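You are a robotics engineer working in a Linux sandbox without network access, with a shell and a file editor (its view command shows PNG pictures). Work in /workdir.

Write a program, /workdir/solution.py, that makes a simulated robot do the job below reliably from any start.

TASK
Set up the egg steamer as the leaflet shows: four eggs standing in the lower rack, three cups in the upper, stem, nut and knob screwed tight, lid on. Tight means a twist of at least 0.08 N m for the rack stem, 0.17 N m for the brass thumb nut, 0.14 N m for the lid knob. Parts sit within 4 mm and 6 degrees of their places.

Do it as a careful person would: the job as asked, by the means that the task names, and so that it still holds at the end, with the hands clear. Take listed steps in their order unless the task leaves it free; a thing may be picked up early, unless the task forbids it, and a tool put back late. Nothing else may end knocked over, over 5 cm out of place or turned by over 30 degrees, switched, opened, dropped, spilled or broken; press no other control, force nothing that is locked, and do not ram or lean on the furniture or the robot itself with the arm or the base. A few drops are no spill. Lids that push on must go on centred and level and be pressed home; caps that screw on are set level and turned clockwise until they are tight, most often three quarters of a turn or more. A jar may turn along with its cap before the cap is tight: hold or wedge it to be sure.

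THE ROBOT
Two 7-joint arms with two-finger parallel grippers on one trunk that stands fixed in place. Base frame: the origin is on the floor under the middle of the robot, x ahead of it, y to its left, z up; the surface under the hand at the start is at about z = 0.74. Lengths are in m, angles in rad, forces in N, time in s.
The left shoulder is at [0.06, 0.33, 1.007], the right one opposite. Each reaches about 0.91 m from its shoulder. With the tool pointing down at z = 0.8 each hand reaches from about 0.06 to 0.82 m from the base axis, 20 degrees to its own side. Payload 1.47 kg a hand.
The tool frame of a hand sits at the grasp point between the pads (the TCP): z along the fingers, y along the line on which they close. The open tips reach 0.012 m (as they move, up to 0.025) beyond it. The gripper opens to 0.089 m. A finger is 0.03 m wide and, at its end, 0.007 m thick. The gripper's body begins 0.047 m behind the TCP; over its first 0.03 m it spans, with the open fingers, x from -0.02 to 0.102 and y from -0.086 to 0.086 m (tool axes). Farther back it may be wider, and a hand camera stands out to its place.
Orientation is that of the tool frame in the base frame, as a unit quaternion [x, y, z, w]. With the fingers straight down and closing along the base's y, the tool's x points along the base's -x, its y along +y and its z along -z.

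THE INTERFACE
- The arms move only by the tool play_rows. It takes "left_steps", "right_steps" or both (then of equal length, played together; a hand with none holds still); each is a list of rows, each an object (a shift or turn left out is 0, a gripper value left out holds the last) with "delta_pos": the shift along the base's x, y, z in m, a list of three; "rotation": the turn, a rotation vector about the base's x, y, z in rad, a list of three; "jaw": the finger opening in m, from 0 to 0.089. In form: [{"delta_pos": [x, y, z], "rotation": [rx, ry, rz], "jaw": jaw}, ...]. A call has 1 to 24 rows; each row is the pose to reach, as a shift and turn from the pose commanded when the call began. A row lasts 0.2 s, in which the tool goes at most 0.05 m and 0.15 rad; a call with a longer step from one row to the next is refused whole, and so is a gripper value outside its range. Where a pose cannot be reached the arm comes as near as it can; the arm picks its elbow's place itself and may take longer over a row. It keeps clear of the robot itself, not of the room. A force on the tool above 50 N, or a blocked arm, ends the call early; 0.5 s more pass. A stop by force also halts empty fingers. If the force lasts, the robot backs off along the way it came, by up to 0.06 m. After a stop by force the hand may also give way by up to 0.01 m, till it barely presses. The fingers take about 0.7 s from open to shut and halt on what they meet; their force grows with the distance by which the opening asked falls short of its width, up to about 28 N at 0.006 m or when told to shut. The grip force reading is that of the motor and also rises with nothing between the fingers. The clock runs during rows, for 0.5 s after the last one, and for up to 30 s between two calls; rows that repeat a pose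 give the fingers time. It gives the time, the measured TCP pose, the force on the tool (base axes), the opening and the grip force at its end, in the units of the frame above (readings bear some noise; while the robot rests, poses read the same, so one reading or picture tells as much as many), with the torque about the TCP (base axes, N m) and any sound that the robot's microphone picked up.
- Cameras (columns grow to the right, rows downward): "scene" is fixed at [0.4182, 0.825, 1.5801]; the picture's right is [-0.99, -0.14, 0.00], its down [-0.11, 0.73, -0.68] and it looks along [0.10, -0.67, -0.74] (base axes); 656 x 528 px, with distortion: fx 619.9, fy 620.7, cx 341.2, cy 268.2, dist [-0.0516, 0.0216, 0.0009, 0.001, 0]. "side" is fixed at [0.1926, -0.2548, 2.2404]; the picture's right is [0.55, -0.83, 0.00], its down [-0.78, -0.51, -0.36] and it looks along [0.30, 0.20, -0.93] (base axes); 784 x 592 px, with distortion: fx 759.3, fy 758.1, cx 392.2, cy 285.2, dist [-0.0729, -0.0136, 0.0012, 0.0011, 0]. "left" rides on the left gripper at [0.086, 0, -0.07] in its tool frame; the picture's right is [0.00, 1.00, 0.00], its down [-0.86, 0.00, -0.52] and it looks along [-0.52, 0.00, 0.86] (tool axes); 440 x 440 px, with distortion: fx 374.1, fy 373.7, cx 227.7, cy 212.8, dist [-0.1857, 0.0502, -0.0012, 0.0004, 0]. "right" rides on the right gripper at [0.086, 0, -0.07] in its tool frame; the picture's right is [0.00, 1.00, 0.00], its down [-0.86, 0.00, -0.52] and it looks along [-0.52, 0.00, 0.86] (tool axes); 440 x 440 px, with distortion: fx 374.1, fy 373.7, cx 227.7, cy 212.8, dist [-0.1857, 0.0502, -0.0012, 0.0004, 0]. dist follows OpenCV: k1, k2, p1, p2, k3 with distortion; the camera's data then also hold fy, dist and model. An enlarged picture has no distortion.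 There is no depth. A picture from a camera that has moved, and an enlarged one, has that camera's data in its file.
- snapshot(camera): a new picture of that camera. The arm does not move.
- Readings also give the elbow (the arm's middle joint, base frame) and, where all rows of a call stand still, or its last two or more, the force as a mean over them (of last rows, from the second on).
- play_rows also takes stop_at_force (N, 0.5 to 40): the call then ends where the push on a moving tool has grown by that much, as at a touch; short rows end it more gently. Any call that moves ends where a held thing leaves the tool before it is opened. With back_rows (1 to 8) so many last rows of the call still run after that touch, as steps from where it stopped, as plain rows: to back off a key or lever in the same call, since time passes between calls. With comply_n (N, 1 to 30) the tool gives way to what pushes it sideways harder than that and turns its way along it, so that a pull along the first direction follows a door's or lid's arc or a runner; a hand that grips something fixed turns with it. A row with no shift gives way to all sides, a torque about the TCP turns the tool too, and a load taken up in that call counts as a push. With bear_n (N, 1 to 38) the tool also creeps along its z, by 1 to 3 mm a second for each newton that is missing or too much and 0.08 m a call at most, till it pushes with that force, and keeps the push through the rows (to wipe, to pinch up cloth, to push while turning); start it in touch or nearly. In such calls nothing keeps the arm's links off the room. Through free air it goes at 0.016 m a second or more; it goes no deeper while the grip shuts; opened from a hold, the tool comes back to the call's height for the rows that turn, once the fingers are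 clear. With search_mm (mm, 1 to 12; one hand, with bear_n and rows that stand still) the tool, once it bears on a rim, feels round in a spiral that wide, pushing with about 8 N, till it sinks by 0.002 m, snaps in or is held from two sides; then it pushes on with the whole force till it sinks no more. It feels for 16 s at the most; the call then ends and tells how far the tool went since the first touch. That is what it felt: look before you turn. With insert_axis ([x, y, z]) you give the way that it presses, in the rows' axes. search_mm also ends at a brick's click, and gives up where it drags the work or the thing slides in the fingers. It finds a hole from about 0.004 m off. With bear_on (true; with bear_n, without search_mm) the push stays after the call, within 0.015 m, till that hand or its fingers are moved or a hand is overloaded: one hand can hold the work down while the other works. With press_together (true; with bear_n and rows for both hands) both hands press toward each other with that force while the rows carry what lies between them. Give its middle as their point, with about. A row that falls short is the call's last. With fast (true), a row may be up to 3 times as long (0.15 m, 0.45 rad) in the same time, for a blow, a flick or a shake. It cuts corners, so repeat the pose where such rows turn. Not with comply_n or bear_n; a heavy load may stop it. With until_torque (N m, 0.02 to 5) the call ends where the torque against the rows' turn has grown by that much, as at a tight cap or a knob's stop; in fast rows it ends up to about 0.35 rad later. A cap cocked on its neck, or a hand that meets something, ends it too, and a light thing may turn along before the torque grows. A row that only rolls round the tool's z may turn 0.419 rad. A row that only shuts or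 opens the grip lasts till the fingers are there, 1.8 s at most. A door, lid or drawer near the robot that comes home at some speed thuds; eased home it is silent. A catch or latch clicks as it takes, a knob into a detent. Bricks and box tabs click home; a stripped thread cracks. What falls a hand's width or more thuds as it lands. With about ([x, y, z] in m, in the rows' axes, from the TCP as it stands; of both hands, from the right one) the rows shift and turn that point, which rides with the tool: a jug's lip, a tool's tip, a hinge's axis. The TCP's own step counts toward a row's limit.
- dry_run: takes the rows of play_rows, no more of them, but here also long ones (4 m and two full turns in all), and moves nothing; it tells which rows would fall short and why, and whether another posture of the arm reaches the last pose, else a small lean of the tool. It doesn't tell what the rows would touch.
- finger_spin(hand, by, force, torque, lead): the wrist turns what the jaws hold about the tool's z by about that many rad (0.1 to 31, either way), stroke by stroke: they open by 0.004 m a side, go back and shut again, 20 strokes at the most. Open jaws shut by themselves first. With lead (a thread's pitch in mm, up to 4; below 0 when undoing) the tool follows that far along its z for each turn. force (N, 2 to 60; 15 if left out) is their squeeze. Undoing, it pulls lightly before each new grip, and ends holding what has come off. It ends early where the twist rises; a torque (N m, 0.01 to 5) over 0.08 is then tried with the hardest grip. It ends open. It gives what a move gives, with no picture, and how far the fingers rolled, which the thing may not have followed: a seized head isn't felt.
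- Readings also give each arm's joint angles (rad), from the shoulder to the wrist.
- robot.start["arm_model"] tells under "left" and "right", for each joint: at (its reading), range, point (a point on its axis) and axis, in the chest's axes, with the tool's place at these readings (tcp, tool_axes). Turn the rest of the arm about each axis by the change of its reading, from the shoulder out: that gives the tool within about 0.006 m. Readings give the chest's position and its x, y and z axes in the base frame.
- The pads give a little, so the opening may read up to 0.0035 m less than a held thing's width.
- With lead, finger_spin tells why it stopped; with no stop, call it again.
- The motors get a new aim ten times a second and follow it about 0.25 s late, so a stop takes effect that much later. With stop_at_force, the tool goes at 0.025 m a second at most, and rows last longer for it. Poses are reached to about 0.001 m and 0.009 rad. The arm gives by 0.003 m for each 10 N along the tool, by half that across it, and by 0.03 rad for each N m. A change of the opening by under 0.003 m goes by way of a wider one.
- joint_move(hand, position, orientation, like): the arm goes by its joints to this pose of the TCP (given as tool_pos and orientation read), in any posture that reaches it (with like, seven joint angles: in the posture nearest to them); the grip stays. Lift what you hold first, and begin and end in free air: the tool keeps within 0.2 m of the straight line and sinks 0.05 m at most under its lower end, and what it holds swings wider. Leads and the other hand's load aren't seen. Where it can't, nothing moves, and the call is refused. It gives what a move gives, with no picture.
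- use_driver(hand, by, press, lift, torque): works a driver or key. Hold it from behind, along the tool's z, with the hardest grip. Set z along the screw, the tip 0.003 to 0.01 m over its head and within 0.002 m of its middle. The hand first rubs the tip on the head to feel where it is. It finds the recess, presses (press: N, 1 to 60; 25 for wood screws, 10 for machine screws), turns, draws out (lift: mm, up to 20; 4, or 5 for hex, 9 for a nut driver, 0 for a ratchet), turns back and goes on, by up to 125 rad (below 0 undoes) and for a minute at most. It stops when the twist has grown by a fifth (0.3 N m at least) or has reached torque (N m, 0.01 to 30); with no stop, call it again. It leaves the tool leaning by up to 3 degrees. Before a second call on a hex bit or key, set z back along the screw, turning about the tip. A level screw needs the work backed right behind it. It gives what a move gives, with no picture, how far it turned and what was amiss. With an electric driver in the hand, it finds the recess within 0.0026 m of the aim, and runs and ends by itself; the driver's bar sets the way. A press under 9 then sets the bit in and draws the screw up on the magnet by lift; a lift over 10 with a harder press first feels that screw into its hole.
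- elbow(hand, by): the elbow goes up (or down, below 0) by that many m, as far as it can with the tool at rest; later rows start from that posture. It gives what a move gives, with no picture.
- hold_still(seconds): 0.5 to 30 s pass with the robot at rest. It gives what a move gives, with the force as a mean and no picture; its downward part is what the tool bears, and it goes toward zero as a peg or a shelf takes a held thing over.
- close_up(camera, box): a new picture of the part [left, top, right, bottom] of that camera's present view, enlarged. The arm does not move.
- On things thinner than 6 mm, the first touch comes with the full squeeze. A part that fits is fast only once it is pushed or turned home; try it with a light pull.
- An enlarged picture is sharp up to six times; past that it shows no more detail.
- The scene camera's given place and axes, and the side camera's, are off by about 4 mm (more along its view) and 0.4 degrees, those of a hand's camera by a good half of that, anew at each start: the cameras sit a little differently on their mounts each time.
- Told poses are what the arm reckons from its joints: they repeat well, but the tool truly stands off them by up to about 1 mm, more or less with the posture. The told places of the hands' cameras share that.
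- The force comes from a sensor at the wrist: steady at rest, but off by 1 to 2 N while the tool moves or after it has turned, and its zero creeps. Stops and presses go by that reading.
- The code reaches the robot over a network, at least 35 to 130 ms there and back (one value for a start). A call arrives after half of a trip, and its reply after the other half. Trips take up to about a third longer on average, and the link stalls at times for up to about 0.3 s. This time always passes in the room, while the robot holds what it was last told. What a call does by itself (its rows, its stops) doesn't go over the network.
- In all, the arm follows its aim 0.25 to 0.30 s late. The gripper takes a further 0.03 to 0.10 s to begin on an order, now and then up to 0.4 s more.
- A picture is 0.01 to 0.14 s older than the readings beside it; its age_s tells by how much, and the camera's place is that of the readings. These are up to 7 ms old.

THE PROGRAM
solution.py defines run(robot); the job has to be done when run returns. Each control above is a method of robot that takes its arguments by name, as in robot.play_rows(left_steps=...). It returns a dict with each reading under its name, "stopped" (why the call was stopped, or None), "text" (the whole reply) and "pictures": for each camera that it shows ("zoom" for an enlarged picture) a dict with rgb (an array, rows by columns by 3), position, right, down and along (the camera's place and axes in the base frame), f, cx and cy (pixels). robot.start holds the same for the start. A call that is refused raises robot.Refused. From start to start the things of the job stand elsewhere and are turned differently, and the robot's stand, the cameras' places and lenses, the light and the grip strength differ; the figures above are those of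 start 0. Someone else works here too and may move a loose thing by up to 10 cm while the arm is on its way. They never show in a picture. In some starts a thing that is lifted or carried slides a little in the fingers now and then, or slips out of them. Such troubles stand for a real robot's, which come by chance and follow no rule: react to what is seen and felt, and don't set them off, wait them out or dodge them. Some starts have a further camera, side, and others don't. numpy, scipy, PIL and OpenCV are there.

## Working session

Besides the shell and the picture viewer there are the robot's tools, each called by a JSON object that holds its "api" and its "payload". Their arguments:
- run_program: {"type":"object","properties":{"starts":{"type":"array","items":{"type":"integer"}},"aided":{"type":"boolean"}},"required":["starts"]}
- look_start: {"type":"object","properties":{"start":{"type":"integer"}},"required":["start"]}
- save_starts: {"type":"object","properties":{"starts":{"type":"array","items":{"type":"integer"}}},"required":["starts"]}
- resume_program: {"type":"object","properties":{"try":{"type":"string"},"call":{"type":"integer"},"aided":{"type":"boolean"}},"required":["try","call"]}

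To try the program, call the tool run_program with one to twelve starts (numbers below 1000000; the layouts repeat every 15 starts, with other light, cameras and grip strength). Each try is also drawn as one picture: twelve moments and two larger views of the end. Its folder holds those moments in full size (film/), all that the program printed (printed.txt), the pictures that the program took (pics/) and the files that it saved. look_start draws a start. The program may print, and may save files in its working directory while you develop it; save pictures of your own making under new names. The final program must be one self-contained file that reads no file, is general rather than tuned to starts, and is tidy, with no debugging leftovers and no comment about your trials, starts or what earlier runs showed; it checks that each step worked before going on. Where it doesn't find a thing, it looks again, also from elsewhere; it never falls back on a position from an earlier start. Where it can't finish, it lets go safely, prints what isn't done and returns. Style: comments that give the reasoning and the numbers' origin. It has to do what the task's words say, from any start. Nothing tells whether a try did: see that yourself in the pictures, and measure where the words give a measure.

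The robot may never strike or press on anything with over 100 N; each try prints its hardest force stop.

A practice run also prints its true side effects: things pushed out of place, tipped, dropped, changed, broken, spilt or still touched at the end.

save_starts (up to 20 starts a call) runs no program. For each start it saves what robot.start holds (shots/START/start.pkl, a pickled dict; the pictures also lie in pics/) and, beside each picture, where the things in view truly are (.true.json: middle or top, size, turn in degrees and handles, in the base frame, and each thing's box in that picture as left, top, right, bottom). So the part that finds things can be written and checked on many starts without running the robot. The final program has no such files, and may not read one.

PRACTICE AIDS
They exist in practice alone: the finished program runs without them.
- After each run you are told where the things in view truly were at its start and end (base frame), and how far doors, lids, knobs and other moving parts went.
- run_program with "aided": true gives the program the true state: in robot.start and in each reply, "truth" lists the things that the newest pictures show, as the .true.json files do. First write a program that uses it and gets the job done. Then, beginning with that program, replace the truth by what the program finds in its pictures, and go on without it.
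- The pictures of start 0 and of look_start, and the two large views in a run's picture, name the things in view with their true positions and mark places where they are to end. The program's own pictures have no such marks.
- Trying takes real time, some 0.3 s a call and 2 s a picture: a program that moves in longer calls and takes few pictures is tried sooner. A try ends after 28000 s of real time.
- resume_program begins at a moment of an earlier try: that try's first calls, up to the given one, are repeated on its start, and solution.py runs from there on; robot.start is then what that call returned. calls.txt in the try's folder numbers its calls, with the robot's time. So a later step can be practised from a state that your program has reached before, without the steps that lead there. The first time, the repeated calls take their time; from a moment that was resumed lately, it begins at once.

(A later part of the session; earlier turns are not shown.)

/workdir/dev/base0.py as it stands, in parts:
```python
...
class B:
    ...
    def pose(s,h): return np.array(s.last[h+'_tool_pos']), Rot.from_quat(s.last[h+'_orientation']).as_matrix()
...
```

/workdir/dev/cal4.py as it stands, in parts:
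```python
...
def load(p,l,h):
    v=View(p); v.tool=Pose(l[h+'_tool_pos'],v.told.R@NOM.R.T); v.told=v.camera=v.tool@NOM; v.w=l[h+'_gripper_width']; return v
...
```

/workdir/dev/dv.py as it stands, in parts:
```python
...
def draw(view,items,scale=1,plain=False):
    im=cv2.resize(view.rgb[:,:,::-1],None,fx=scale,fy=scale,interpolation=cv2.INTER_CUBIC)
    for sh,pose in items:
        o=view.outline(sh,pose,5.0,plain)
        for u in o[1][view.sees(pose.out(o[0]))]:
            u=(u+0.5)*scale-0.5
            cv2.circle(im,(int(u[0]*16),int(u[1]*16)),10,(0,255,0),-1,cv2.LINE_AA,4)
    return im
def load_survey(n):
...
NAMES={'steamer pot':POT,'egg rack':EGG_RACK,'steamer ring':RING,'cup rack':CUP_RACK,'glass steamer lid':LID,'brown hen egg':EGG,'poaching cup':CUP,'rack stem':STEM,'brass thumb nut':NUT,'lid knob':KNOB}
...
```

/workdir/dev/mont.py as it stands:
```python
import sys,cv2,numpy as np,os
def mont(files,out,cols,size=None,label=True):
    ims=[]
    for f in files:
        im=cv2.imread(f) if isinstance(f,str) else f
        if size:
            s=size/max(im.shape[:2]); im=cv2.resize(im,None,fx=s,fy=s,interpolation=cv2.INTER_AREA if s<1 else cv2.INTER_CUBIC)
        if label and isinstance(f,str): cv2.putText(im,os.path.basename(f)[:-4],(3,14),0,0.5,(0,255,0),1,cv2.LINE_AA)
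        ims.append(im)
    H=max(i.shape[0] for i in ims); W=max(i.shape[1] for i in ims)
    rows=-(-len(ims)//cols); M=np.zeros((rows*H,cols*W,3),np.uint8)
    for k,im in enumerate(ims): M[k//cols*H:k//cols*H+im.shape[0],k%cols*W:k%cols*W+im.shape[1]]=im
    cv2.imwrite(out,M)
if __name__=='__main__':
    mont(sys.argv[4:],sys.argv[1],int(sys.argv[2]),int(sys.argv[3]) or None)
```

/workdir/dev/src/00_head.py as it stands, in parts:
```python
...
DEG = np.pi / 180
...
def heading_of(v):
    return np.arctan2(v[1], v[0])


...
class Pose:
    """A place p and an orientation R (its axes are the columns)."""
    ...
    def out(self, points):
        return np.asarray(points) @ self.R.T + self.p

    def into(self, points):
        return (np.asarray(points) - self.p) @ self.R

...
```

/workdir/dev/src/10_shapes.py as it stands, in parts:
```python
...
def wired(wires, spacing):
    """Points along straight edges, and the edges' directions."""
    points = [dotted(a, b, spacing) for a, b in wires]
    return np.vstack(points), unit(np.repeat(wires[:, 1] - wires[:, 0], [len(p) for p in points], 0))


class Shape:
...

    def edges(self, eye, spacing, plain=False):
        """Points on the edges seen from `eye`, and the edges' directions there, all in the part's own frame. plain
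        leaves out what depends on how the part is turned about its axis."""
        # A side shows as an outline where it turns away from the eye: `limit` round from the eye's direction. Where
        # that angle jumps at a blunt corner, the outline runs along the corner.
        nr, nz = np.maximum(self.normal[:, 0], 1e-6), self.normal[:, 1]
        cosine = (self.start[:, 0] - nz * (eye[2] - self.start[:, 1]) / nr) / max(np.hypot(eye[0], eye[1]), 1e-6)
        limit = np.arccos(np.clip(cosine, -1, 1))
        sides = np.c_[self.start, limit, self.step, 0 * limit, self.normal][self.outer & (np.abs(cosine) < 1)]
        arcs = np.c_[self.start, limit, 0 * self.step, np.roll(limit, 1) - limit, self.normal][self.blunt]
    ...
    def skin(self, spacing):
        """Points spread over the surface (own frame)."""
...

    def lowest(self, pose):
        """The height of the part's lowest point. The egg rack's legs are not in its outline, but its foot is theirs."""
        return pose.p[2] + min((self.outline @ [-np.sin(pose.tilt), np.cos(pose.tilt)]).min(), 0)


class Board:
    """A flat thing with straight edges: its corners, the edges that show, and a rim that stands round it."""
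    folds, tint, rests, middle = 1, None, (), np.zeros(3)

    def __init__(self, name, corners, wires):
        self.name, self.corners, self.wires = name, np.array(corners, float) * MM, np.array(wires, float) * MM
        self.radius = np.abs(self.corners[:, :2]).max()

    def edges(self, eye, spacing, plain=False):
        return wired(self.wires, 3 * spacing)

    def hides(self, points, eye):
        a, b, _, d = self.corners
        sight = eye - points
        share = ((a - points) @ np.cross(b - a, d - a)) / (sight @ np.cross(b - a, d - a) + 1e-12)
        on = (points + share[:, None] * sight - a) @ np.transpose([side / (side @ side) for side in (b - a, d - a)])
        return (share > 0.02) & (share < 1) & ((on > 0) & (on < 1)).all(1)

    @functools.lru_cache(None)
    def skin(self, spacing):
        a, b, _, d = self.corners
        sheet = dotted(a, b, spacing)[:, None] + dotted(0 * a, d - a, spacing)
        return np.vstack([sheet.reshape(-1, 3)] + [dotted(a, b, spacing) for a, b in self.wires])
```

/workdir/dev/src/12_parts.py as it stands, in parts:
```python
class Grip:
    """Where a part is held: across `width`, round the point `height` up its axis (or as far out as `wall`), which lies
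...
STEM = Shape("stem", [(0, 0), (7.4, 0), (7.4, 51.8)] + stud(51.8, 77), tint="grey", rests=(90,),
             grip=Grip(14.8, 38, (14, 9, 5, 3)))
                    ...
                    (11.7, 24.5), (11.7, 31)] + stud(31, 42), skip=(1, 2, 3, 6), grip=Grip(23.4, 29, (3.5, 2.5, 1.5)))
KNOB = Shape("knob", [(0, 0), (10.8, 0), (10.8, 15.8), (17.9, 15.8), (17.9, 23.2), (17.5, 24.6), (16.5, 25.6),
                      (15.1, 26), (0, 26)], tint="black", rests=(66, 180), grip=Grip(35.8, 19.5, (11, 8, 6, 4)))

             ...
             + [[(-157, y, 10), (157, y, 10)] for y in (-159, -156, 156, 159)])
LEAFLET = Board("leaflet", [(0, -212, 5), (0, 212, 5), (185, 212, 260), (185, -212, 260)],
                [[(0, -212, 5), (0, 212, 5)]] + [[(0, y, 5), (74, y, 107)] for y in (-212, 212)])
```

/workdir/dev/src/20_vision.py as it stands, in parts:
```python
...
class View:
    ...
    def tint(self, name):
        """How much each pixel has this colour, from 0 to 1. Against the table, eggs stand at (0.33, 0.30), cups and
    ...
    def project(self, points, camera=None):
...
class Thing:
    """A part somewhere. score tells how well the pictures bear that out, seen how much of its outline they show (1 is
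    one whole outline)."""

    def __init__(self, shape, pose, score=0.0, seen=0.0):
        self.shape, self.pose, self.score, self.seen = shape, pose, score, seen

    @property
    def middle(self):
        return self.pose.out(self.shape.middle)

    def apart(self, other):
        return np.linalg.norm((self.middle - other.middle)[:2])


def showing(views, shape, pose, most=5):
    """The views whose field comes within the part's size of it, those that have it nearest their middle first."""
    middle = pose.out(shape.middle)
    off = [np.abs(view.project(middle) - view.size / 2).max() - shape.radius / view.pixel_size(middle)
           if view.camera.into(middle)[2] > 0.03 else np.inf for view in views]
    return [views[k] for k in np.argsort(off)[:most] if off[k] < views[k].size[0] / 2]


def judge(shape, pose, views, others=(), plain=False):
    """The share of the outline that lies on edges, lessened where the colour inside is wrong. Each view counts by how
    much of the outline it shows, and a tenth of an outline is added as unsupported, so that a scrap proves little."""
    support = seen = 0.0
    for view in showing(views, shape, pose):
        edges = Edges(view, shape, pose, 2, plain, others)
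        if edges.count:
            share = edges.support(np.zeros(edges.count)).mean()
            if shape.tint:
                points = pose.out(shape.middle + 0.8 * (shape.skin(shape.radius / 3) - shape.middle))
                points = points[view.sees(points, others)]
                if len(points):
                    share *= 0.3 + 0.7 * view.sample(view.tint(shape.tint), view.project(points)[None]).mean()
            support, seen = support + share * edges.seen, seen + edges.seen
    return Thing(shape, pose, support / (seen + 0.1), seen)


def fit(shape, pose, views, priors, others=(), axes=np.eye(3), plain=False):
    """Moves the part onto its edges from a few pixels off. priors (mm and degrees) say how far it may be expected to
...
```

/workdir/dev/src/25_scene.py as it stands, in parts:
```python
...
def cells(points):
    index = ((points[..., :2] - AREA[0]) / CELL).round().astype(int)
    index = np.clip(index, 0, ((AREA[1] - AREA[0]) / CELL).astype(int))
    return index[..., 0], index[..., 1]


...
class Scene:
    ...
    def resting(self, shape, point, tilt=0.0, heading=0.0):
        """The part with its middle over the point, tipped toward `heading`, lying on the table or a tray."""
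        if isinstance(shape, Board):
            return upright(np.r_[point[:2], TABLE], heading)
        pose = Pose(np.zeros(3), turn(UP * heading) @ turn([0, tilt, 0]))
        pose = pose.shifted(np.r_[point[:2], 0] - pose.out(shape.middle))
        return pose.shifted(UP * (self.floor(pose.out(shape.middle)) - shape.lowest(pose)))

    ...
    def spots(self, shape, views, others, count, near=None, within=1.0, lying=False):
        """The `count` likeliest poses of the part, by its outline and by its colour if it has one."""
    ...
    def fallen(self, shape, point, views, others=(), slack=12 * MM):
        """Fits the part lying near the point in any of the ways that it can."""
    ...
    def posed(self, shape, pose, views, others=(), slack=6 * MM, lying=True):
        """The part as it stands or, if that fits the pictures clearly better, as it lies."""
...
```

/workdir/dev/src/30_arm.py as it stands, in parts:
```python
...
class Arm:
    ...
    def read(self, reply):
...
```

```bash
cd /workdir && cat dev/src/25_scene.py dev/src/30_arm.py
```

```text
# ---------------------------------------------------------------------------------------------------------------
# The table: what stands on it, and how high things reach over each spot.
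# ---------------------------------------------------------------------------------------------------------------

TABLE = 0.74
AREA = np.array([[0.2, -0.78], [1.08, 0.78]])  # all that the arms can reach of the table
CELL = 1.5 * MM
MARGINS = np.array([1.5, 3, 4.5, 6, 9, 12, 16.5, 21]) * MM
FOUND = 0.4  # parts score 0.5 to 0.9 where they are, and wood, trays and cloth up to 0.3
NEEDED = {POT: 1, EGG_RACK: 1, CUP_RACK: 1, RING: 1, LID: 1, CUP: 3, EGG: 4, NUT: 1, KNOB: 1, STEM: 1}


def cells(points):
    index = ((points[..., :2] - AREA[0]) / CELL).round().astype(int)
    index = np.clip(index, 0, ((AREA[1] - AREA[0]) / CELL).astype(int))
    return index[..., 0], index[..., 1]


def disc(radius):
    return cv2.getStructuringElement(cv2.MORPH_ELLIPSE, (2 * round(radius / CELL) + 1,) * 2)


class Relief:
    """The height of the highest thing over each spot, and the same with everything widened by each of MARGINS. What is
    above it can always leave straight upward."""

    def __init__(self, heights):
        self.heights = heights
        self.widened = np.array([cv2.dilate(heights, disc(margin)) for margin in MARGINS])

    def lack(self, points, margins):
        """How much the points must rise to be clear, each by its margin (an index into MARGINS)."""
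        return (self.widened[(margins,) + cells(points)] - points[..., 2]).max(-1)


class Scene:
    def __init__(self):
        self.things = []
        self.clutter = np.zeros(((AREA[1] - AREA[0]) / CELL).astype(int) + 1, np.float32)
        self.known = np.zeros(self.clutter.shape, bool)

    def all(self, shape):
        return [thing for thing in self.things if thing.shape is shape]

    def besides(self, *left_out):
        return [thing for thing in self.things if thing not in left_out]

    def floor(self, point):
        on_tray = any((np.abs(tray.pose.into(point)[:2]) < TRAY.corners[2, :2]).all() for tray in self.all(TRAY))
        return TABLE + TRAY_FLOOR * on_tray

    def resting(self, shape, point, tilt=0.0, heading=0.0):
        """The part with its middle over the point, tipped toward `heading`, lying on the table or a tray."""
        if isinstance(shape, Board):
            return upright(np.r_[point[:2], TABLE], heading)
        pose = Pose(np.zeros(3), turn(UP * heading) @ turn([0, tilt, 0]))
        pose = pose.shifted(np.r_[point[:2], 0] - pose.out(shape.middle))
        return pose.shifted(UP * (self.floor(pose.out(shape.middle)) - shape.lowest(pose)))

    def relief(self, without=(), clutter=1.0):
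        heights = TABLE + clutter * self.clutter
        for thing in self.besides(*without):
            points = thing.pose.out(thing.shape.skin(0.8 * CELL))
            points = points[np.argsort(points[:, 2])]
            index = cells(points)
            heights[index] = np.maximum(heights[index], points[:, 2])
        return Relief(heights.astype(np.float32))

    def scan(self, shape, views, places, step, tilt, heading):
        """How well the outline matches at each place. It is drawn anew for every 10 cm, as the perspective changes."""
        scores = np.zeros(len(places))
        tiles = (places[:, :2] / max(0.1, shape.radius)).round() @ [1, 100]
        for tile in np.unique(tiles):
            these = tiles == tile
            centre = places[these].mean(0)
            scores[these] = match(shape, self.resting(shape, centre, tilt, heading), places[these] - centre, views, step,
                                  plain=True)
        return scores

    def taken(self, shape, places, others):
        """Where the part would stand in something else, or off the table."""
        taken = self.clutter[cells(places)] > 0.03 if isinstance(shape, Shape) else np.zeros(len(places), bool)
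        for other in others:
            if type(other.shape) is type(shape) and (shape, other.shape) not in ((EGG, EGG_HOLDER), (STEM, PEG)):
                taken |= np.linalg.norm((places - other.middle)[:, :2], axis=1) < 0.8 * (shape.radius + other.shape.radius)
        return taken

    def spots(self, shape, views, others, count, near=None, within=1.0, lying=False):
        """The `count` likeliest poses of the part, by its outline and by its colour if it has one."""
        step = 2.5 * MM if shape.radius < 0.03 else 5 * MM if shape.radius < 0.1 else 10 * MM
        near = AREA.mean(0) if near is None else near[:2]
        low, high = np.maximum(near - within, AREA[0]), np.minimum(near + within, AREA[1])
        places = grid(np.arange(low[0], high[0], step), np.arange(low[1], high[1], step), [0.0])
        places = places[~self.taken(shape, places, others)]
        tinted = np.zeros(len(places)) if shape.tint else np.ones(len(places))
        for view in views if shape.tint else ():
            pixels = view.project(places + UP * (TABLE + 0.7 * shape.height))
            index = np.clip(pixels, 0, view.size - 1).astype(int)
            size = shape.radius / view.pixel_size(view.on_plane([view.centre], TABLE)[0])
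            blurred = cv2.GaussianBlur(view.tint(shape.tint) * (view.blocked == 0), (0, 0), 0.4 * size)
            tinted = np.maximum(tinted, blurred[index[:, 1], index[:, 0]] * view.shows(pixels))
        places, tinted = places[tinted > 0.4], tinted[tinted > 0.4]
        ways = [(0.0, heading) for heading in (span(8 * DEG, 4 * DEG) if isinstance(shape, Board) else [0.0])]
        if lying:
            ways += [(tilt, heading) for tilt in shape.rests for heading in np.arange(24) * np.pi / 12]
        scores = np.array([self.scan(shape, views, places, step, *way) for way in ways]) * tinted
        found = []
        while len(found) < count and len(places) and scores.max() > 0:
            way, place = np.unravel_index(scores.argmax(), scores.shape)
            found.append(self.resting(shape, places[place], *ways[way]))
            scores[:, np.linalg.norm(places - places[place], axis=1) < max(0.02, 0.4 * shape.radius)] = -1
        return found

    def standing(self, shape, pose, views, others=(), slack=6 * MM):
        """Fits a part that stands upright within `slack` of the pose."""
        if isinstance(shape, Board):
            return fit(shape, pose, views, (10, 10, 0, 0, 0, 3), others)
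        step = max(slack / 5, 1.2 * MM)
        pose = best_match(shape, [pose], grid(span(slack, step), span(slack, step), [0.0]), views, step, others, True)[0]
        give = 2 if shape in (EGG, EGG_RACK) else 0  # these may stand in a holder or on a tray's edge
        thing = fit(shape, pose, views, (4, 4, give, 0, 0, 0), others, plain=True)
        if shape.folds:
            turns = [thing.pose.turned(turn(UP * yaw)) for yaw in span(np.pi / shape.folds, 4 * DEG)]
            pose = best_match(shape, turns, np.zeros((1, 3)), views, 4 * MM)[0]
            thing = fit(shape, pose, views, (2, 2, give, give / 2, give / 2, 3), others)
        return thing

    def fallen(self, shape, point, views, others=(), slack=12 * MM):
        """Fits the part lying near the point in any of the ways that it can."""
        poses = [self.resting(shape, point, tilt, heading) for tilt in shape.rests
                 for heading in (np.arange(16) * np.pi / 8 if tilt < 3 else [0.0])]
        step = max(slack / 8, 2 * MM)
        shifts = grid(span(slack, step), span(slack, step), [0.0])
        poses = best_match(shape, poses, shifts, showing(views, shape, poses[0], 2), step, others, keep=5)
        return max((fit(shape, pose, views, (4, 4, 3, 15, 15, 15), others) for pose in poses), key=lambda t: t.score)

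    def posed(self, shape, pose, views, others=(), slack=6 * MM, lying=True):
        """The part as it stands or, if that fits the pictures clearly better, as it lies."""
        thing = self.standing(shape, self.resting(shape, pose.out(shape.middle), 0, pose.yaw), views, others, slack)
        if lying and len(shape.rests) and thing.score < 0.8:
            fallen = self.fallen(shape, pose.out(shape.middle), views, others)
            if fallen.score > thing.score + 0.08 and fallen.pose.tilt > 12 * DEG:
                return fallen
        return thing

    def take_in(self, views, wanted, least=FOUND):
        """Finds the wanted numbers of things, those that fit best first, so that each explains away its likenesses."""
        found = [self.posed(shape, pose, views, self.things, lying=shape is not STEM)
                 for shape, count in wanted.items() if len(self.all(shape)) < count
                 for pose in self.spots(shape, views, self.things, count + (1 if isinstance(shape, Board) else 4))]
        for thing in sorted(found, key=lambda thing: -thing.score):
            if (thing.score > least and len(self.all(thing.shape)) < wanted[thing.shape]
                    and not self.taken(thing.shape, thing.middle[None], self.things)[0]):
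                self.things.append(thing)
        return found

    def map_clutter(self, views):
        """What is neither wood nor a known thing is a cloth or the like, or lies beyond the table. A crumpled cloth is
        taken to rise from 10 mm at its hem, as steeply as 1.5 to 1, up to 60 mm."""
        places = grid(*(AREA[0, k] + CELL * np.arange(self.clutter.shape[k]) for k in (0, 1)), [TABLE + 0.01])
        seen, wooden = np.zeros((2, len(places)), bool)
        for view in views:
            pixels = view.project(places)
            index = np.clip(pixels, 0, view.size - 1).astype(int)
            off = view.chroma[index[:, 1], index[:, 0]] - view.wood
            seen |= view.shows(pixels)
            wooden |= view.shows(pixels) & (off.sum(1) > -0.28)  # yellow and brown things count as wood here
        self.known = seen.reshape(self.clutter.shape)
        strange = (seen & ~wooden).reshape(self.clutter.shape) & (self.relief(clutter=0).widened[5] <= TABLE + 1 * MM)
        strange = cv2.morphologyEx(strange.astype(np.uint8), cv2.MORPH_CLOSE, disc(4 * MM))
        _, labels = cv2.connectedComponents(cv2.morphologyEx(strange, cv2.MORPH_OPEN, disc(7 * MM)))
        inside = cv2.distanceTransform((labels > 0).astype(np.uint8), cv2.DIST_L2, 3) * CELL
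        large = np.unique(labels[inside > 0.022])  # wider than the knob
        self.clutter = np.minimum(0.01 + 1.5 * inside, 0.06).astype(np.float32) * np.isin(labels, large)

    def survey(self, views):
        found = self.take_in(views, {TRAY: 2, LEAFLET: 1}, 0.3)
        found += self.take_in(views, {shape: count for shape, count in NEEDED.items() if shape.radius > 0.05})
        self.mounts = align(views, [thing for thing in self.things if thing.shape in NEEDED])
        self.map_clutter(views)
        for view, leaflet in itertools.product(views, self.all(LEAFLET)):
            view.block(leaflet.pose.out(LEAFLET.corners))  # it has pictures of the parts on it
        found += self.take_in(views, {CUP: 3, EGG: 4, NUT: 1, KNOB: 1, EGG_HOLDER: 4})
        found += self.take_in(views, {STEM: 1}, 0.2)
        return found
# ---------------------------------------------------------------------------------------------------------------
# The arms.
# ---------------------------------------------------------------------------------------------------------------

OPEN = 0.089
ROW_SHIFT, ROW_TURN = 0.047, 0.14  # a little under what a row may do
# Where a hand's camera sits on the tool, as the robot's description gives it.
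CAMERA = Pose([0.0857, 0, -0.0699],
              Rotation.from_matrix([[0, -0.8557, -0.5175], [1, 0, 0], [0, -0.5175, 0.8557]]).as_matrix())
STRAIGHT_DOWN = np.arcsin(0.5175)  # with this lean of the tool its camera looks straight down


def tool_axes(heading, lean=0.0):
    """The tool pointing down with its camera toward `heading`, then leaning its fingers that way."""
    return turn(UP * heading) @ turn([0, -lean, 0]) @ np.diag([1.0, -1.0, -1.0])


def tool_heading(pose):
    return heading_of((swing(pose.axis, -UP) @ pose.R)[:, 0])


def tip_reach(width):
    """How far the fingertips stand beyond the TCP. They swing on links 55 mm long, which lie 35.5 mm out and 42 mm
    forward when the hand is open and the tips 12 mm beyond it."""
    return 0.012 + np.sqrt(0.055 ** 2 - (0.0355 - (OPEN - width) / 2) ** 2) - 0.042


class Pads:
    """The edges of the two pads that the hand's camera sees sharply: their tips and their far sides."""
    middle = np.zeros(3)

    def __init__(self, width):
        tip, sides = tip_reach(width), (-width / 2, width / 2)
        self.points = np.array([[x * MM, y, tip - 1 * MM] for y in sides for x in np.linspace(-10, 10, 14)]
                               + [[-15 * MM, y, tip - z * MM] for y in sides for z in np.linspace(6, 28, 14)])

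    def edges(self, *_):
        return self.points, np.repeat(np.eye(3)[[0, 2]], 28, 0)


class Arm:
    def __init__(self, robot, side):
        self.robot, self.side, self.sign = robot, side, 1 if side == "left" else -1
        start = robot.start
        chest = Pose(start["chest position"], np.transpose(start["chest axes"]))
        self.shoulder = chest.out(start["arm_model"][side]["point"][1])
        self.mount, self.wood = Pose(np.zeros(3)), None
        self.read(start)

    def read(self, reply):
        def reading(name):
            return np.array(reply[f"{self.side}_{name}"], float)

        self.pose = Pose(reading("tool_pos"), Rotation.from_quat(reading("orientation")).as_matrix())
        self.force, self.torque, self.joints = reading("force"), reading("ft_torque"), reading("joint angles")
        self.width, self.squeeze = float(reading("gripper_width")), float(reading("gripper_force"))
        return reply

    def stretch(self, pose):
        """Shoulder to wrist for this pose. By the arm model the wrist lies 247 mm behind the TCP and 76 mm beside the
        tool's axis, and the straight arm spans 649 mm."""
        way = pose.out([0, 0, -0.247]) - self.shoulder
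        along = way @ pose.axis
        return np.hypot(along, np.linalg.norm(way - along * pose.axis) - 0.076)

    def bearing(self, point):
        return heading_of(point - self.shoulder)

    def roll(self, pose):
        """About the last joint's angle: zero with the camera turned away from the shoulder. It can't pass 175 degrees."""
        return wrap(tool_heading(pose) - self.bearing(pose.out([0, 0, -0.2])))

    def sweep(self, a, b):
        """The move from a to b as a function of its share. The hand turns the way round that its last joint can, and
        keeps its lean relative to itself, so a thing that is upright at both ends is upright between them."""
        change = tool_heading(b) - tool_heading(a)
        rough = self.roll(b) - self.roll(a) + self.bearing(b.p) - self.bearing(a.p)
        change = rough + wrap(change - rough)
        unturned = b.turned(turn(-UP * change))
        return lambda share: a.toward(unturned, share).turned(turn(UP * change * share))

    def paced(self, a, b, shift=ROW_SHIFT):
        """The rows' poses from a to b. The first and last steps are halved, which eases the start and the stop."""
        sweep, count = self.sweep(a, b), 1
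        while True:
            shares = np.r_[0, (np.arange(count - 1) + 0.5) / max(count - 1, 1), 1]
            poses = [sweep(share) for share in shares]
            size = max(max(np.linalg.norm(q.p - p.p) / shift, np.linalg.norm(turn_of(q.R @ p.R.T)) / ROW_TURN)
                       for p, q in zip(poses, poses[1:]))
            if size <= 1:
                return poses[1:]
            count = max(count + 1, int((count - 1) * size))

    def rows(self, poses, jaw=None):
        return [{"delta_pos": (pose.p - self.pose.p).tolist(), "rotation": turn_of(pose.R @ self.pose.R.T).tolist(),
                 **({} if jaw is None else {"jaw": float(np.clip(jaw, 0, OPEN))})} for pose in poses]

    def play(self, rows, **options):
        return self.read(self.robot.play_rows(**{self.side + "_steps": rows}, **options))

    def move(self, *stops, jaw=None, shift=ROW_SHIFT, **options):
        """Goes through the poses. Gives why it was stopped, or None."""
        poses = [pose for a, b in zip((self.pose,) + stops, stops) for pose in self.paced(a, b, shift)]
        while True:
            stopped = self.play(self.rows(poses[:24], jaw), **options)["stopped"]
            if stopped or len(poses) <= 24:
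                return stopped
            poses = self.paced(self.pose, poses[24], shift) + poses[25:]

    def grip(self, width):
        self.play([{"jaw": float(np.clip(width, 0, OPEN))}])

    def unfold(self, pose):
        """Goes by the joints into the plain posture, elbow up and wrist straight, which has room to all sides."""
        like = [-self.bearing(pose.p), 0, 0, 2.0, 0, 1.2, 0]
        self.read(self.robot.joint_move(hand=self.side, position=pose.p.tolist(), like=like,
                                        orientation=Rotation.from_matrix(pose.R).as_quat().tolist()))

    def view_of(self, picture):
        """The picture's own place for the camera wanders by a millimetre with the posture, the tool's reading does not;
        its axes are the finer ones. So the camera is hung on the tool's place and the picture's axes."""
        view = View(picture, self.wood)
        view.side = self.side
        view.tool = Pose(self.pose.p, view.told.R @ CAMERA.R.T)
        view.told = view.tool @ CAMERA
        view.camera = view.told @ self.mount
        return view

    def calibrate(self, picture):
        """The camera sits some millimetres off its nominal place. The pads are at a known place in the tool, so their
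        edges in one picture with the hand open tell by how much."""
        view, pads = self.view_of(picture), Pads(self.width)
        edges = Edges(view, pads, view.tool, 30)
        trials = np.array(list(itertools.product(np.arange(-8, 8.1, 0.75), np.arange(-6, 6.1, 0.4),
                                                 np.arange(-11, 11.1, 0.75)))) * MM @ CAMERA.R
        slopes = np.stack([edges.moved(view.tool, view.told @ Pose(1e-4 * way)) for way in np.eye(3)], 1) / 1e-4
        table = edges.support(np.arange(-30, 30.1, 0.5)[:, None] * np.ones(edges.count), 1.5)
        index = np.clip(((trials @ slopes.T + 30) * 2).round().astype(int), 0, 120)
        self.mount = Pose(trials[table[index, np.arange(edges.count)].mean(1).argmax()])
        for reach, widths in ((5, (2, 2, 1.5)), (3, (1, 1, 0.8))):
            view.camera = view.told @ self.mount
            edges = Edges(view, pads, view.tool, reach)
            self.mount = settle(lambda mount: [(edges, edges.moved(view.tool, view.told @ mount))], self.mount,
                                lambda mount, step: mount.shifted(step), np.full(3, 5 * MM), widths)[0]
```

```bash
cd /workdir && cat dev/dv.py dev/t_det.py dev/det.sh dev/t_survey.py dev/build.sh; ls runs; ls shots/0 shots/0/pics; cat shots/0/pics/000_side.true.json | head -c 2500
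```

```text
import sys,glob,pickle,os,json,time
sys.path.insert(0,'/workdir/dev')
from mont import mont
for _f in sorted(glob.glob('/workdir/dev/src/*.py')): exec(compile(open(_f).read(),_f,'exec'))
np.set_printoptions(precision=2,suppress=True,linewidth=170)
def draw(view,items,scale=1,plain=False):
    im=cv2.resize(view.rgb[:,:,::-1],None,fx=scale,fy=scale,interpolation=cv2.INTER_CUBIC)
    for sh,pose in items:
        o=view.outline(sh,pose,5.0,plain)
        for u in o[1][view.sees(pose.out(o[0]))]:
            u=(u+0.5)*scale-0.5
            cv2.circle(im,(int(u[0]*16),int(u[1]*16)),10,(0,255,0),-1,cv2.LINE_AA,4)
    return im
def load_survey(n):
    d=pickle.load(open(glob.glob(f'/workdir/runs/0[01][90]_start{n}/survey.pkl')[0],'rb'))
    class RB: start=d['start']
    arms={s:Arm(RB,s) for s in ('left','right')}
    for s,a in arms.items(): a.calibrate(d['start']['pictures'][s])
    views=[];T={}
    for t,s,p,a,tr in d['views']:
        A=arms[s]; A.pose=Pose(a['p'],a['R']); A.width=a['w']; v=A.view_of(p); v.tag=t; views.append(v)
        if not v.blocked.any(): v.blocked[265:,:115]=1; v.blocked[265:,335:]=1
        for x in tr:
            if not any(y['name']==x['name'] and np.linalg.norm(np.subtract(y['centre'],x['centre']))<0.004 for y in T.values()): T[len(T)]=x
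    return arms,views,list(T.values())
def rect(v,z,x0,x1,y0,y1,res=0.001):
    Y,X=np.meshgrid(np.arange(y1,y0,-res),np.arange(x1,x0,-res)); P=np.dstack([X,Y,X*0+z]); px=v.project(P)
    return v.sample(v.rgb,px)[:,:,::-1]*v.shows(px)[...,None]
def tri(views,pix):
    A=np.zeros((3,3));b=np.zeros(3)
    for v,p in zip(views,pix):
        r=v.rays([p])[0]; M=np.eye(3)-np.outer(r,r); A+=M; b+=M@v.camera.p
    return np.linalg.solve(A,b)
NAMES={'steamer pot':POT,'egg rack':EGG_RACK,'steamer ring':RING,'cup rack':CUP_RACK,'glass steamer lid':LID,'brown hen egg':EGG,'poaching cup':CUP,'rack stem':STEM,'brass thumb nut':NUT,'lid knob':KNOB}
def tpose(t):
    sh=NAMES[t['name']]; return upright(np.array(t['centre'])-UP*sh.height/2,(t['yaw']+90)*DEG)
exec(open('/workdir/dev/dv.py').read())
def check(n,verbose=False):
    arms,V,T=load_survey(n); S=Scene(); t0=time.time(); found=S.survey(V); dt=time.time()-t0
    out=[];errs=[]
    for t in T:
        if t['name'] not in NAMES: continue
        sh=NAMES[t['name']]; c=np.array(t['centre']); L=[x for x in S.all(sh) if np.linalg.norm(x.middle-c)<0.015]
        if not L: out.append(f"MISS {sh.name} {c}"); continue
        x=L[0]; e=(x.middle-c)*1e3; dy=np.degrees(wrap(x.pose.yaw-tpose(t).yaw,2*np.pi/sh.folds)) if sh.folds else 0; x.ok=True
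        errs.append((sh.name,x.score,*e,dy))
        if np.abs(e).max()>2.5 or abs(dy)>2 or abs(np.degrees(x.pose.tilt)-t['tilt'])>2 or t['tilt']>5 or x.score<0.45: out.append(f"{sh.name} s{x.score:.2f} e{e.round(1)} yaw{dy:.0f} tilt {np.degrees(x.pose.tilt):.0f}/{t['tilt']}")
    out+=[f"FALSE {x.shape.name} {x.middle} {x.score:.2f}" for x in S.things if x.shape in NEEDED and not hasattr(x,'ok')]
    rej=[x for x in found if not S.taken(x.shape,x.middle[None],S.things)[0] and x not in S.things and x.shape in NEEDED]; w=max(rej,key=lambda x:x.score)
    print(n,f'{dt:.0f}s',[len(S.all(k)) for k in (TRAY,LEAFLET,EGG_HOLDER)],f'| rej {w.shape.name} {w.score:.2f} |','; '.join(out),flush=True)
    return S,V,errs
if __name__=='__main__':
    E=[]
    for n in map(int,sys.argv[1:]):
        S,V,e=check(n); E+=e; pickle.dump(([(x.shape.name,x.pose.p,x.pose.R,x.score) for x in S.things],S.clutter,S.known),open(f'/tmp/scene{n}.pkl','wb'))
    for k in sorted({e[0] for e in E}):
        a=np.array([e[1:] for e in E if e[0]==k]); print(k,'min',a[:,0].min().round(2),a.mean(0),a.std(0)[1:])
cd /workdir; (OMP_NUM_THREADS=1 python3 dev/t_det.py 16 17 18 19 20 21 22 23 > /tmp/o1 &  OMP_NUM_THREADS=1 python3 dev/t_det.py 24 25 26 27 28 29 30 >/tmp/o2; wait); sed 's/ yaw0 tilt 0\/0//g' /tmp/o1 /tmp/o2 | grep -v ' min '
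import pickle
def run(robot):
    L,R=Arm(robot,'left'),Arm(robot,'right')
    out={'start':robot.start,'views':[]}
    def snap(a,tag):
        r=robot.snapshot(camera=a.side)
        out['views'].append((tag,a.side,r['pictures'][a.side],dict(p=a.pose.p,R=a.pose.R,w=a.width,q=a.joints),r.get('truth')))
    for a in (L,R): a.unfold(Pose([0.54,a.sign*0.42,1.08],tool_axes(0,22*DEG)))
    for a in (L,R):
        for x,y,z,lean in ((0.54,0.42,1.08,22),(0.62,0.42,1.07,43),(0.62,0.14,1.07,43),(0.54,0.12,1.08,22)):
            g=Pose([x,a.sign*y,z],tool_axes(0,lean*DEG))
            if np.linalg.norm(g.p-a.pose.p)>0.01: a.move(g)
            snap(a,'survey')
        a.move(Pose([0.50,a.sign*0.38,1.02],tool_axes(-a.sign*68*DEG,65*DEG))); snap(a,'watch')

    if abs(robot.start['left_tool_pos'][0]-0.3849)<1e-3 and 'side' in robot.start['pictures'] and GRIPPER:
        L.move(Pose([0.5,0.27,1.1],tool_axes(-90*DEG,100*DEG)))
        for h,w in ((0,.089),(90,.089),(90,.03),(-90,.03)):
            R.move(Pose([0.5,-0.05,0.98],tool_axes(h*DEG)),jaw=w); snap(L,('grip',R.pose.p,R.pose.R,R.width))
    pickle.dump(out,open('survey.pkl','wb'))
GRIPPER=False
#!/bin/bash
# usage: dev/build.sh [extra dev files...]   (no extras = final program)
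cd /workdir
python3 - "$@" <<'P'
import sys,glob
parts=[open(f).read().strip('\n') for f in sorted(glob.glob('dev/src/*.py'))+sys.argv[1:]]
open('solution.py','w').write('\n\n\n'.join(parts)+'\n')
compile(open('solution.py').read(),'solution.py','exec')
P
wc -l solution.py
002_start0
003_start0
004_start0
005_start0
006_start0
007_start0
007_start15
008_start0
009_start16
009_start17
009_start18
009_start19
009_start20
009_start21
009_start22
009_start23
010_start24
010_start25
010_start26
010_start27
010_start28
010_start29
010_start30
shots/0:
pics
start.pkl

shots/0/pics:
000_left.json
000_left.png
000_left.true.json
000_right.json
000_right.png
000_right.true.json
000_scene.json
000_scene.png
000_scene.true.json
000_side.json
000_side.png
000_side.true.json
{"time_s": 0.0, "things": [{"name": "steamer pot", "centre": [0.65, 0.03, 0.766], "size": [0.179, 0.247, 0.052], "yaw": -90.0, "tilt": 0, "foot_top_z": [0.74, 0.792], "box": [352, 246, 442, 349]}, {"name": "egg rack", "centre": [0.576, 0.378, 0.769], "size": [0.166, 0.166, 0.051], "yaw": -90.0, "tilt": 0, "foot_top_z": [0.744, 0.795], "box": [204, 209, 281, 280]}, {"name": "steamer ring", "centre": [0.718, -0.187, 0.783], "size": [0.179, 0.179, 0.078], "yaw": -90.0, "tilt": 0, "foot_top_z": [0.744, 0.822], "box": [459, 277, 554, 374]}, {"name": "cup rack", "centre": [0.724, 0.242, 0.752], "size": [0.166, 0.166, 0.016], "yaw": -90.0, "tilt": 0, "foot_top_z": [0.744, 0.76], "box": [296, 191, 372, 261]}, {"name": "glass steamer lid", "centre": [0.583, -0.312, 0.765], "size": [0.182, 0.182, 0.042], "yaw": -90.0, "tilt": 0, "foot_top_z": [0.744, 0.786], "box": [476, 373, 570, 465]}, {"name": "brown hen egg", "centre": [0.434, 0.058, 0.768], "size": [0.044, 0.044, 0.056], "yaw": 13.0, "tilt": 0, "foot_top_z": [0.74, 0.796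], "box": [314, 366, 337, 389]}, {"name": "brown hen egg", "centre": [0.428, 0.235, 0.768], "size": [0.044, 0.044, 0.056], "yaw": 85.0, "tilt": 0, "foot_top_z": [0.74, 0.796], "box": [242, 321, 264, 343]}, {"name": "brown hen egg", "centre": [0.451, 0.159, 0.768], "size": [0.044, 0.044, 0.056], "yaw": 83.0, "tilt": 0, "foot_top_z": [0.74, 0.796], "box": [278, 332, 301, 354]}, {"name": "brown hen egg", "centre": [0.596, 0.186, 0.775], "size": [0.044, 0.044, 0.056], "yaw": -90.0, "tilt": 0, "foot_top_z": [0.747, 0.803], "box": [310, 269, 330, 290]}, {"name": "poaching cup", "centre": [0.741, 0.395, 0.756], "size": [0.052, 0.052, 0.025], "yaw": -119.0, "tilt": 0, "foot_top_z": [0.744, 0.769], "box": [269, 170, 294, 193]}, {"name": "poaching cup", "centre": [0.878, 0.323, 0.752], "size": [0.052, 0.052, 0.025], "yaw": 100.0, "tilt": 0, "foot_top_z": [0.74, 0.765], "box": [331, 141, 356, 165]}, {"name": "poaching cup", "centre": [0.424, -0.097, 0.752], "size": [0.052, 0.052, 0.025], "yaw": -93.0, "tilt": 0, "foot_top_z": [0.74, 0.765], "box": [376, 427, 401, 439]}, {"name": "rack stem", "centre": [0.775, -0.355, 0.782], "size": [0.015, 0.015, 0.077], "yaw": -90.0, "tilt": 0, "foot_top_z": [0.744, 0.821], "box": [584, 340, 599, 356]}, {"name": "brass thumb nut", "centre": [0.538, -0.193, 0.75], "size": [0.025, 0.026, 0.013], "yaw": 4.0, "tilt": 0, "foot_top_z": [0.744, 0.757]}, {"name": "lid knob", "centre": [0.888, -0.384, 0.753], "size": [0.036, 0.03
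```

View /workdir/start0/pics/000_scene.png

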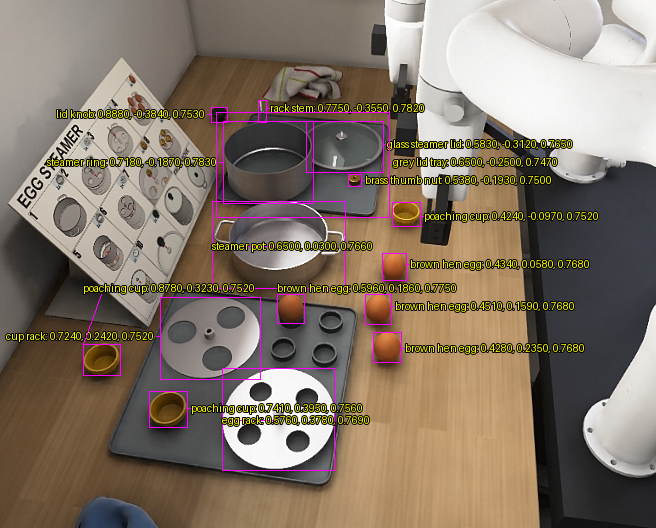

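```bash
cd /workdir && python3 - <<'P'
import re
def sub(f,a,b):
    s=open(f).read(); assert s.count(a)==1,(f,a,s.count(a)); open(f,'w').write(s.replace(a,b))
f='dev/src/10_shapes.py'
sub(f,'''    def lowest(self, pose):''','''    @property
    def inner(self):
        """Points that lie well within the outline from every side, and so show the part's colour."""
        return self.middle + 0.8 * (self.skin(self.radius / 3) - self.middle)

    def lowest(self, pose):''')
sub(f,'''    folds, tint, rests, middle = 1, None, (), np.zeros(3)
''','''    folds, tint, rests, middle, height = 1, "grey", (), np.zeros(3), 0.0
''')
sub(f,'''        self.radius = np.abs(self.corners[:, :2]).max()
''','''        self.radius = np.abs(self.corners[:, :2]).max()
        rim = wired(self.wires, 0.02)[0]
        self.inner = rim + 0.1 * (self.corners.mean(0) - rim)
''')
f='dev/src/20_vision.py'
sub(f,'''                points = pose.out(shape.middle + 0.8 * (shape.skin(shape.radius / 3) - shape.middle))
''','''                points = pose.out(shape.inner)
''')
f='dev/src/12_parts.py'
sub(f,'''LEAFLET = Board("leaflet", [(0, -212, 5), (0, 212, 5), (185, 212, 260), (185, -212, 260)],
                [[(0, -212, 5), (0, 212, 5)]] + [[(0, y, 5), (74, y, 107)] for y in (-212, 212)])''',
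'''LEAFLET = Board("leaflet", [(-30, -212, 5), (-30, 212, 5), (155, 212, 260), (155, -212, 260)],
                [[(-30, -212, 5), (-30, 212, 5)]] + [[(-30, y, 5), (44, y, 107)] for y in (-212, 212)])''')
f='dev/src/25_scene.py'
sub(f,'''            size = shape.radius / view.pixel_size''','''            size = min(shape.radius, 0.04) / view.pixel_size''')
sub(f,'''taken = self.clutter[cells(places)] > 0.03 if isinstance(shape, Shape) else np.zeros(len(places), bool)''',
'''taken = self.clutter[cells(places)] > (0 if shape is STEM else 0.03)''')
sub(f,'''count + (1 if isinstance(shape, Board) else 4))]''','''count + 4)]''')
P
bash dev/det.sh
```

```text
16 32s [2, 1, 2] | rej knob 0.25 | 
17 33s [2, 1, 2] | rej knob 0.23 | 
18 27s [2, 1, 3] | rej stem 0.17 | 
19 27s [2, 1, 3] | rej knob 0.27 | cup rack s0.63 e[-2.6  0.5  0. ]; egg s0.61 e[-3.1  0.9 -0.6]; egg s0.65 e[-1.9  0.1 -0.1] yaw0 tilt 33/32; stem s0.35 e[-0.4  1.7  0.5]
20 30s [2, 1, 3] | rej knob 0.24 | 
21 27s [2, 1, 3] | rej knob 0.27 | 
22 26s [2, 1, 4] | rej stem 0.22 | stem s0.40 e[-0.3  1.1  0.5]
23 30s [2, 1, 3] | rej stem 0.21 | egg s0.53 e[-0.9 -0.4 -0.1] yaw0 tilt 15/0; stem s0.38 e[-1.7  2.   0.5]
24 28s [2, 1, 2] | rej stem 0.20 | MISS stem [ 0.78 -0.41  0.78]; FALSE stem [ 0.57 -0.02  0.78] 0.23
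25 27s [2, 1, 3] | rej stem 0.25 | stem s0.41 e[-0.6  0.2  0.5]; MISS knob [ 0.83 -0.44  0.76]
26 28s [2, 1, 4] | rej stem 0.21 | egg s0.51 e[ 1.2 -0.7  0.9] yaw0 tilt 70/100; stem s0.42 e[-0.1  1.6  0.5]
27 32s [2, 1, 4] | rej stem 0.22 | egg s0.86 e[-0.5 -0.3  0.2] yaw0 tilt 57/55; stem s0.42 e[-1.9  0.8  0.5]
28 28s [2, 1, 3] | rej knob 0.28 | 
29 29s [2, 1, 2] | rej stem 0.25 | 
30 32s [2, 1, 3] | rej stem 0.22 | 
```

```bash
cd /workdir && cat > /tmp/q.py <<'P'
exec(open('/workdir/dev/dv.py').read())
def scene_of(n):
    L,c,k=pickle.load(open(f'/tmp/scene{n}.pkl','rb')); S=Scene(); S.clutter=c; S.known=k
    by={s.name:s for s in list(NEEDED)+[TRAY,LEAFLET,EGG_HOLDER]}
    S.things=[Thing(by[a],Pose(p,R),s) for a,p,R,s in L]; return S
ims=[]
for n,name in ((24,'rack stem'),(25,'lid knob')):
    arms,V,T=load_survey(n); S=scene_of(n); sh=NAMES[name]; t=[x for x in T if x['name']==name][0]; c=np.array(t['centre'])
    S.things=[x for x in S.things if x.shape is not sh]
    print(n,t['centre'],t['tilt'],'clutter',S.clutter[cells(c)])
    x=S.posed(sh,S.resting(sh,c),V,S.things); print(x.score,x.middle,np.degrees(x.pose.tilt))
    print([ (p.out(sh.middle)[:2].round(3).tolist()) for p in S.spots(sh,V,S.things,8)])
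    for v in showing(V,sh,x.pose,3):
        u=v.project(c).round().astype(int); im=cv2.getRectSubPix(v.rgb,(110,110),tuple(map(float,u)))[:,:,::-1]; ims.append(cv2.resize(im,(330,330),interpolation=cv2.INTER_CUBIC))
while len(ims)%3: ims.append(ims[0]*0)
cv2.imwrite('/tmp/a.png',np.vstack([np.hstack(ims[k:k+3]) for k in range(0,len(ims),3)]))
P
python3 /tmp/q.py
```

```text
24 [0.775, -0.405, 0.782] 0 clutter 0.0
0.45252015557943903 [ 0.77 -0.4   0.78] 0.0
[[0.868, 0.185], [0.863, -0.11], [0.87, -0.23], [0.898, 0.18], [1.013, -0.035], [0.545, -0.448], [0.853, -0.028], [0.568, -0.018]]
25 [0.832, -0.444, 0.755] 65 clutter 0.0
0.201030971170484 [ 0.83 -0.44  0.75] 0.0
[[0.83, -0.443], [0.783, -0.15], [0.685, -0.348], [0.638, 0.58], [0.813, -0.218], [0.748, -0.333], [0.788, -0.118], [0.703, -0.128]]
```

View /tmp/a.png

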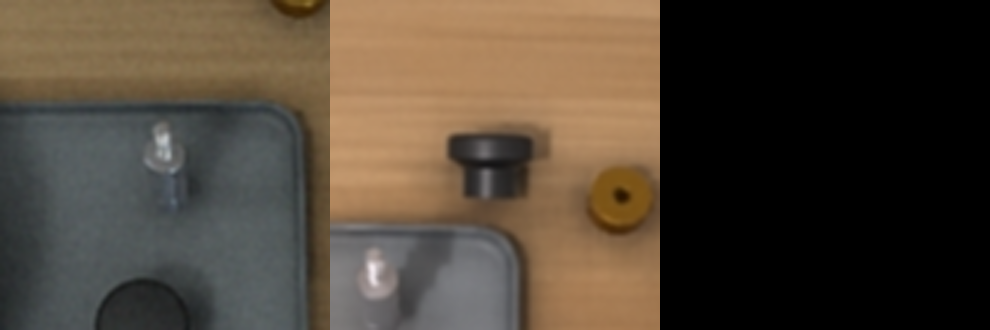

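```bash
cd /workdir && cat >> dev/dv.py <<'P'
def scene_of(n):
    L,c,k=pickle.load(open(f'/tmp/scene{n}.pkl','rb')); S=Scene(); S.clutter=c; S.known=k
    by={s.name:s for s in list(NEEDED)+[TRAY,LEAFLET,EGG_HOLDER]}
    S.things=[Thing(by[a],Pose(p,R),s) for a,p,R,s in L]; return S
def crop(v,items,c,half=45,scale=4,plain=False):
    im=draw(v,items,scale,plain); u=(v.project(c)+0.5)*scale
    return cv2.getRectSubPix(im,(2*half*scale,)*2,tuple(map(float,u)))
P
cat > /tmp/q.py <<'P'
exec(open('/workdir/dev/dv.py').read())
n=25; sh=KNOB
arms,V,T=load_survey(n); S=scene_of(n); t=[x for x in T if x['name']=='lid knob'][0]; c=np.array(t['centre']); print(t)
x=S.fallen(sh,c,V,S.things); print(x.score,x.seen,x.middle,np.degrees(x.pose.tilt),np.degrees(heading_of(x.pose.axis)))
p=S.resting(sh,c,66*DEG,0); y=fit(sh,p,V,(4,4,3,15,15,15),S.things); print(y.score,y.middle,np.degrees(y.pose.tilt))
vs=showing(V,sh,p); print(len(vs),[ (v.side,v.tag) for v in vs]); v=vs[0]
print(v.tint('black')[tuple(v.project(c).astype(int)[::-1])], v.light[tuple(v.project(c).astype(int)[::-1])], np.median(v.light))
cv2.imwrite('/tmp/a.png',np.hstack([crop(v,[(sh,q)],c,30,6) for q in (x.pose,y.pose)]))
P
python3 /tmp/q.py
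```

```text
{'name': 'lid knob', 'centre': [0.832, -0.444, 0.755], 'size': [0.036, 0.036, 0.026], 'yaw': 0.0, 'tilt': 65, 'foot_top_z': [0.733, 0.777]}
0.23745161915116178 1.0 [ 0.84 -0.44  0.75] 76.4082193998212 -133.093572764272
0.42756094708472403 [ 0.83 -0.44  0.75] 64.91988563714509
1 [('right', 'survey')]
1.0 3.6483889 4.8882904
```

View /tmp/a.png

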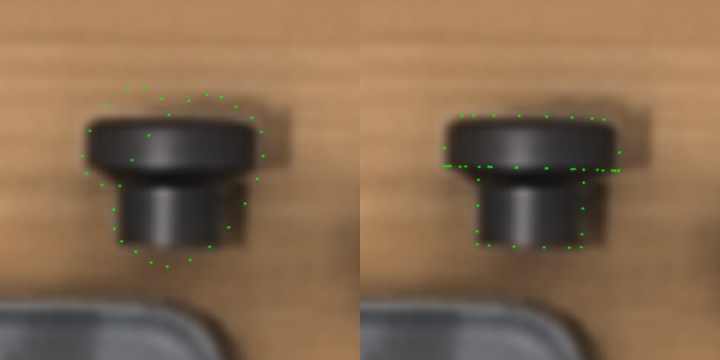

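```bash
cd /workdir && cat > dev/sub.py <<'P'
def sub(f,a,b):
    f=f if '/' in f else __import__('glob').glob(f'/workdir/dev/src/{f}*.py')[0]
    s=open(f).read(); assert s.count(a)==1,(f,a[:60],s.count(a)); open(f,'w').write(s.replace(a,b))
P
python3 - <<'P'
import sys; sys.path.insert(0,'/workdir/dev')
from sub import sub
sub('12','''[(0, 0), (10.8, 0), (10.8, 15.8), (17.9, 15.8), (17.9, 23.2), (17.5, 24.6), (16.5, 25.6),
                      (15.1, 26), (0, 26)], tint="black", rests=(66, 180), grip=Grip(35.8, 19.5, (11, 8, 6, 4)))''',
'''[(0, 0), (10.8, 0), (10.8, 12), (17.9, 16), (17.9, 23.2), (17.5, 24.6), (16.5, 25.6), (15.1, 26),
                      (0, 26)], skip=(2, 3), tint="black", rests=(66, 180), grip=Grip(35.8, 19.5, (11, 8, 6, 4)))''')
sub('25','''axis=1) < 0.8 * (shape.radius + other.shape.radius)
''','''axis=1) < 0.8 * (shape.radius + other.shape.radius)
            elif other.shape is LEAFLET:
                taken |= LEAFLET.covers(other.pose.into(places))
''')
sub('25','''any((np.abs(tray.pose.into(point)[:2]) < TRAY.corners[2, :2]).all() for tray in self.all(TRAY))''','''any(TRAY.covers(tray.pose.into(point)) for tray in self.all(TRAY))''')
sub('25','''count + 4)]''','''count + (9 if shape is STEM else 4))]''')
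sub('10','''    def edges(self, eye, spacing, plain=False):
        return wired(''','''    def covers(self, points):
        return ((points[..., :2] > self.corners[0, :2]) & (points[..., :2] < self.corners[2, :2])).all(-1)

    def edges(self, eye, spacing, plain=False):
        return wired(''')
P
bash dev/det.sh
```

```text
16 26s [2, 1, 2] | rej knob 0.33 | 
17 28s [2, 1, 2] | rej knob 0.23 | 
18 30s [2, 1, 3] | rej knob 0.26 | 
19 27s [2, 1, 3] | rej knob 0.28 | cup rack s0.63 e[-2.6  0.5  0. ]; egg s0.61 e[-3.1  0.9 -0.6]; egg s0.65 e[-1.9  0.1 -0.1] yaw0 tilt 33/32; stem s0.35 e[-0.4  1.7  0.5]
20 28s [2, 1, 3] | rej knob 0.35 | 
21 26s [2, 1, 3] | rej knob 0.33 | 
22 30s [2, 1, 4] | rej stem 0.22 | stem s0.40 e[-0.3  1.1  0.5]
23 30s [2, 1, 3] | rej knob 0.22 | egg s0.53 e[-0.9 -0.4 -0.1] yaw0 tilt 15/0; stem s0.38 e[-1.7  2.   0.5]
24 27s [2, 1, 2] | rej knob 0.28 | MISS stem [ 0.78 -0.41  0.78]; FALSE stem [ 0.57 -0.02  0.78] 0.23
25 28s [2, 1, 3] | rej stem 0.25 | stem s0.41 e[-0.6  0.2  0.5]; knob s0.52 e[ 0.6  0.4 -0.2] yaw0 tilt 64/65
26 27s [2, 1, 4] | rej stem 0.22 | egg s0.51 e[ 1.2 -0.7  0.9] yaw0 tilt 70/100; stem s0.42 e[-0.1  1.6  0.5]
27 29s [2, 1, 4] | rej stem 0.22 | egg s0.86 e[-0.5 -0.3  0.2] yaw0 tilt 57/55; stem s0.42 e[-1.9  0.8  0.5]
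28 29s [2, 1, 3] | rej knob 0.35 | 
29 28s [2, 1, 2] | rej knob 0.29 | 
30 27s [2, 1, 3] | rej stem 0.22 | 
```

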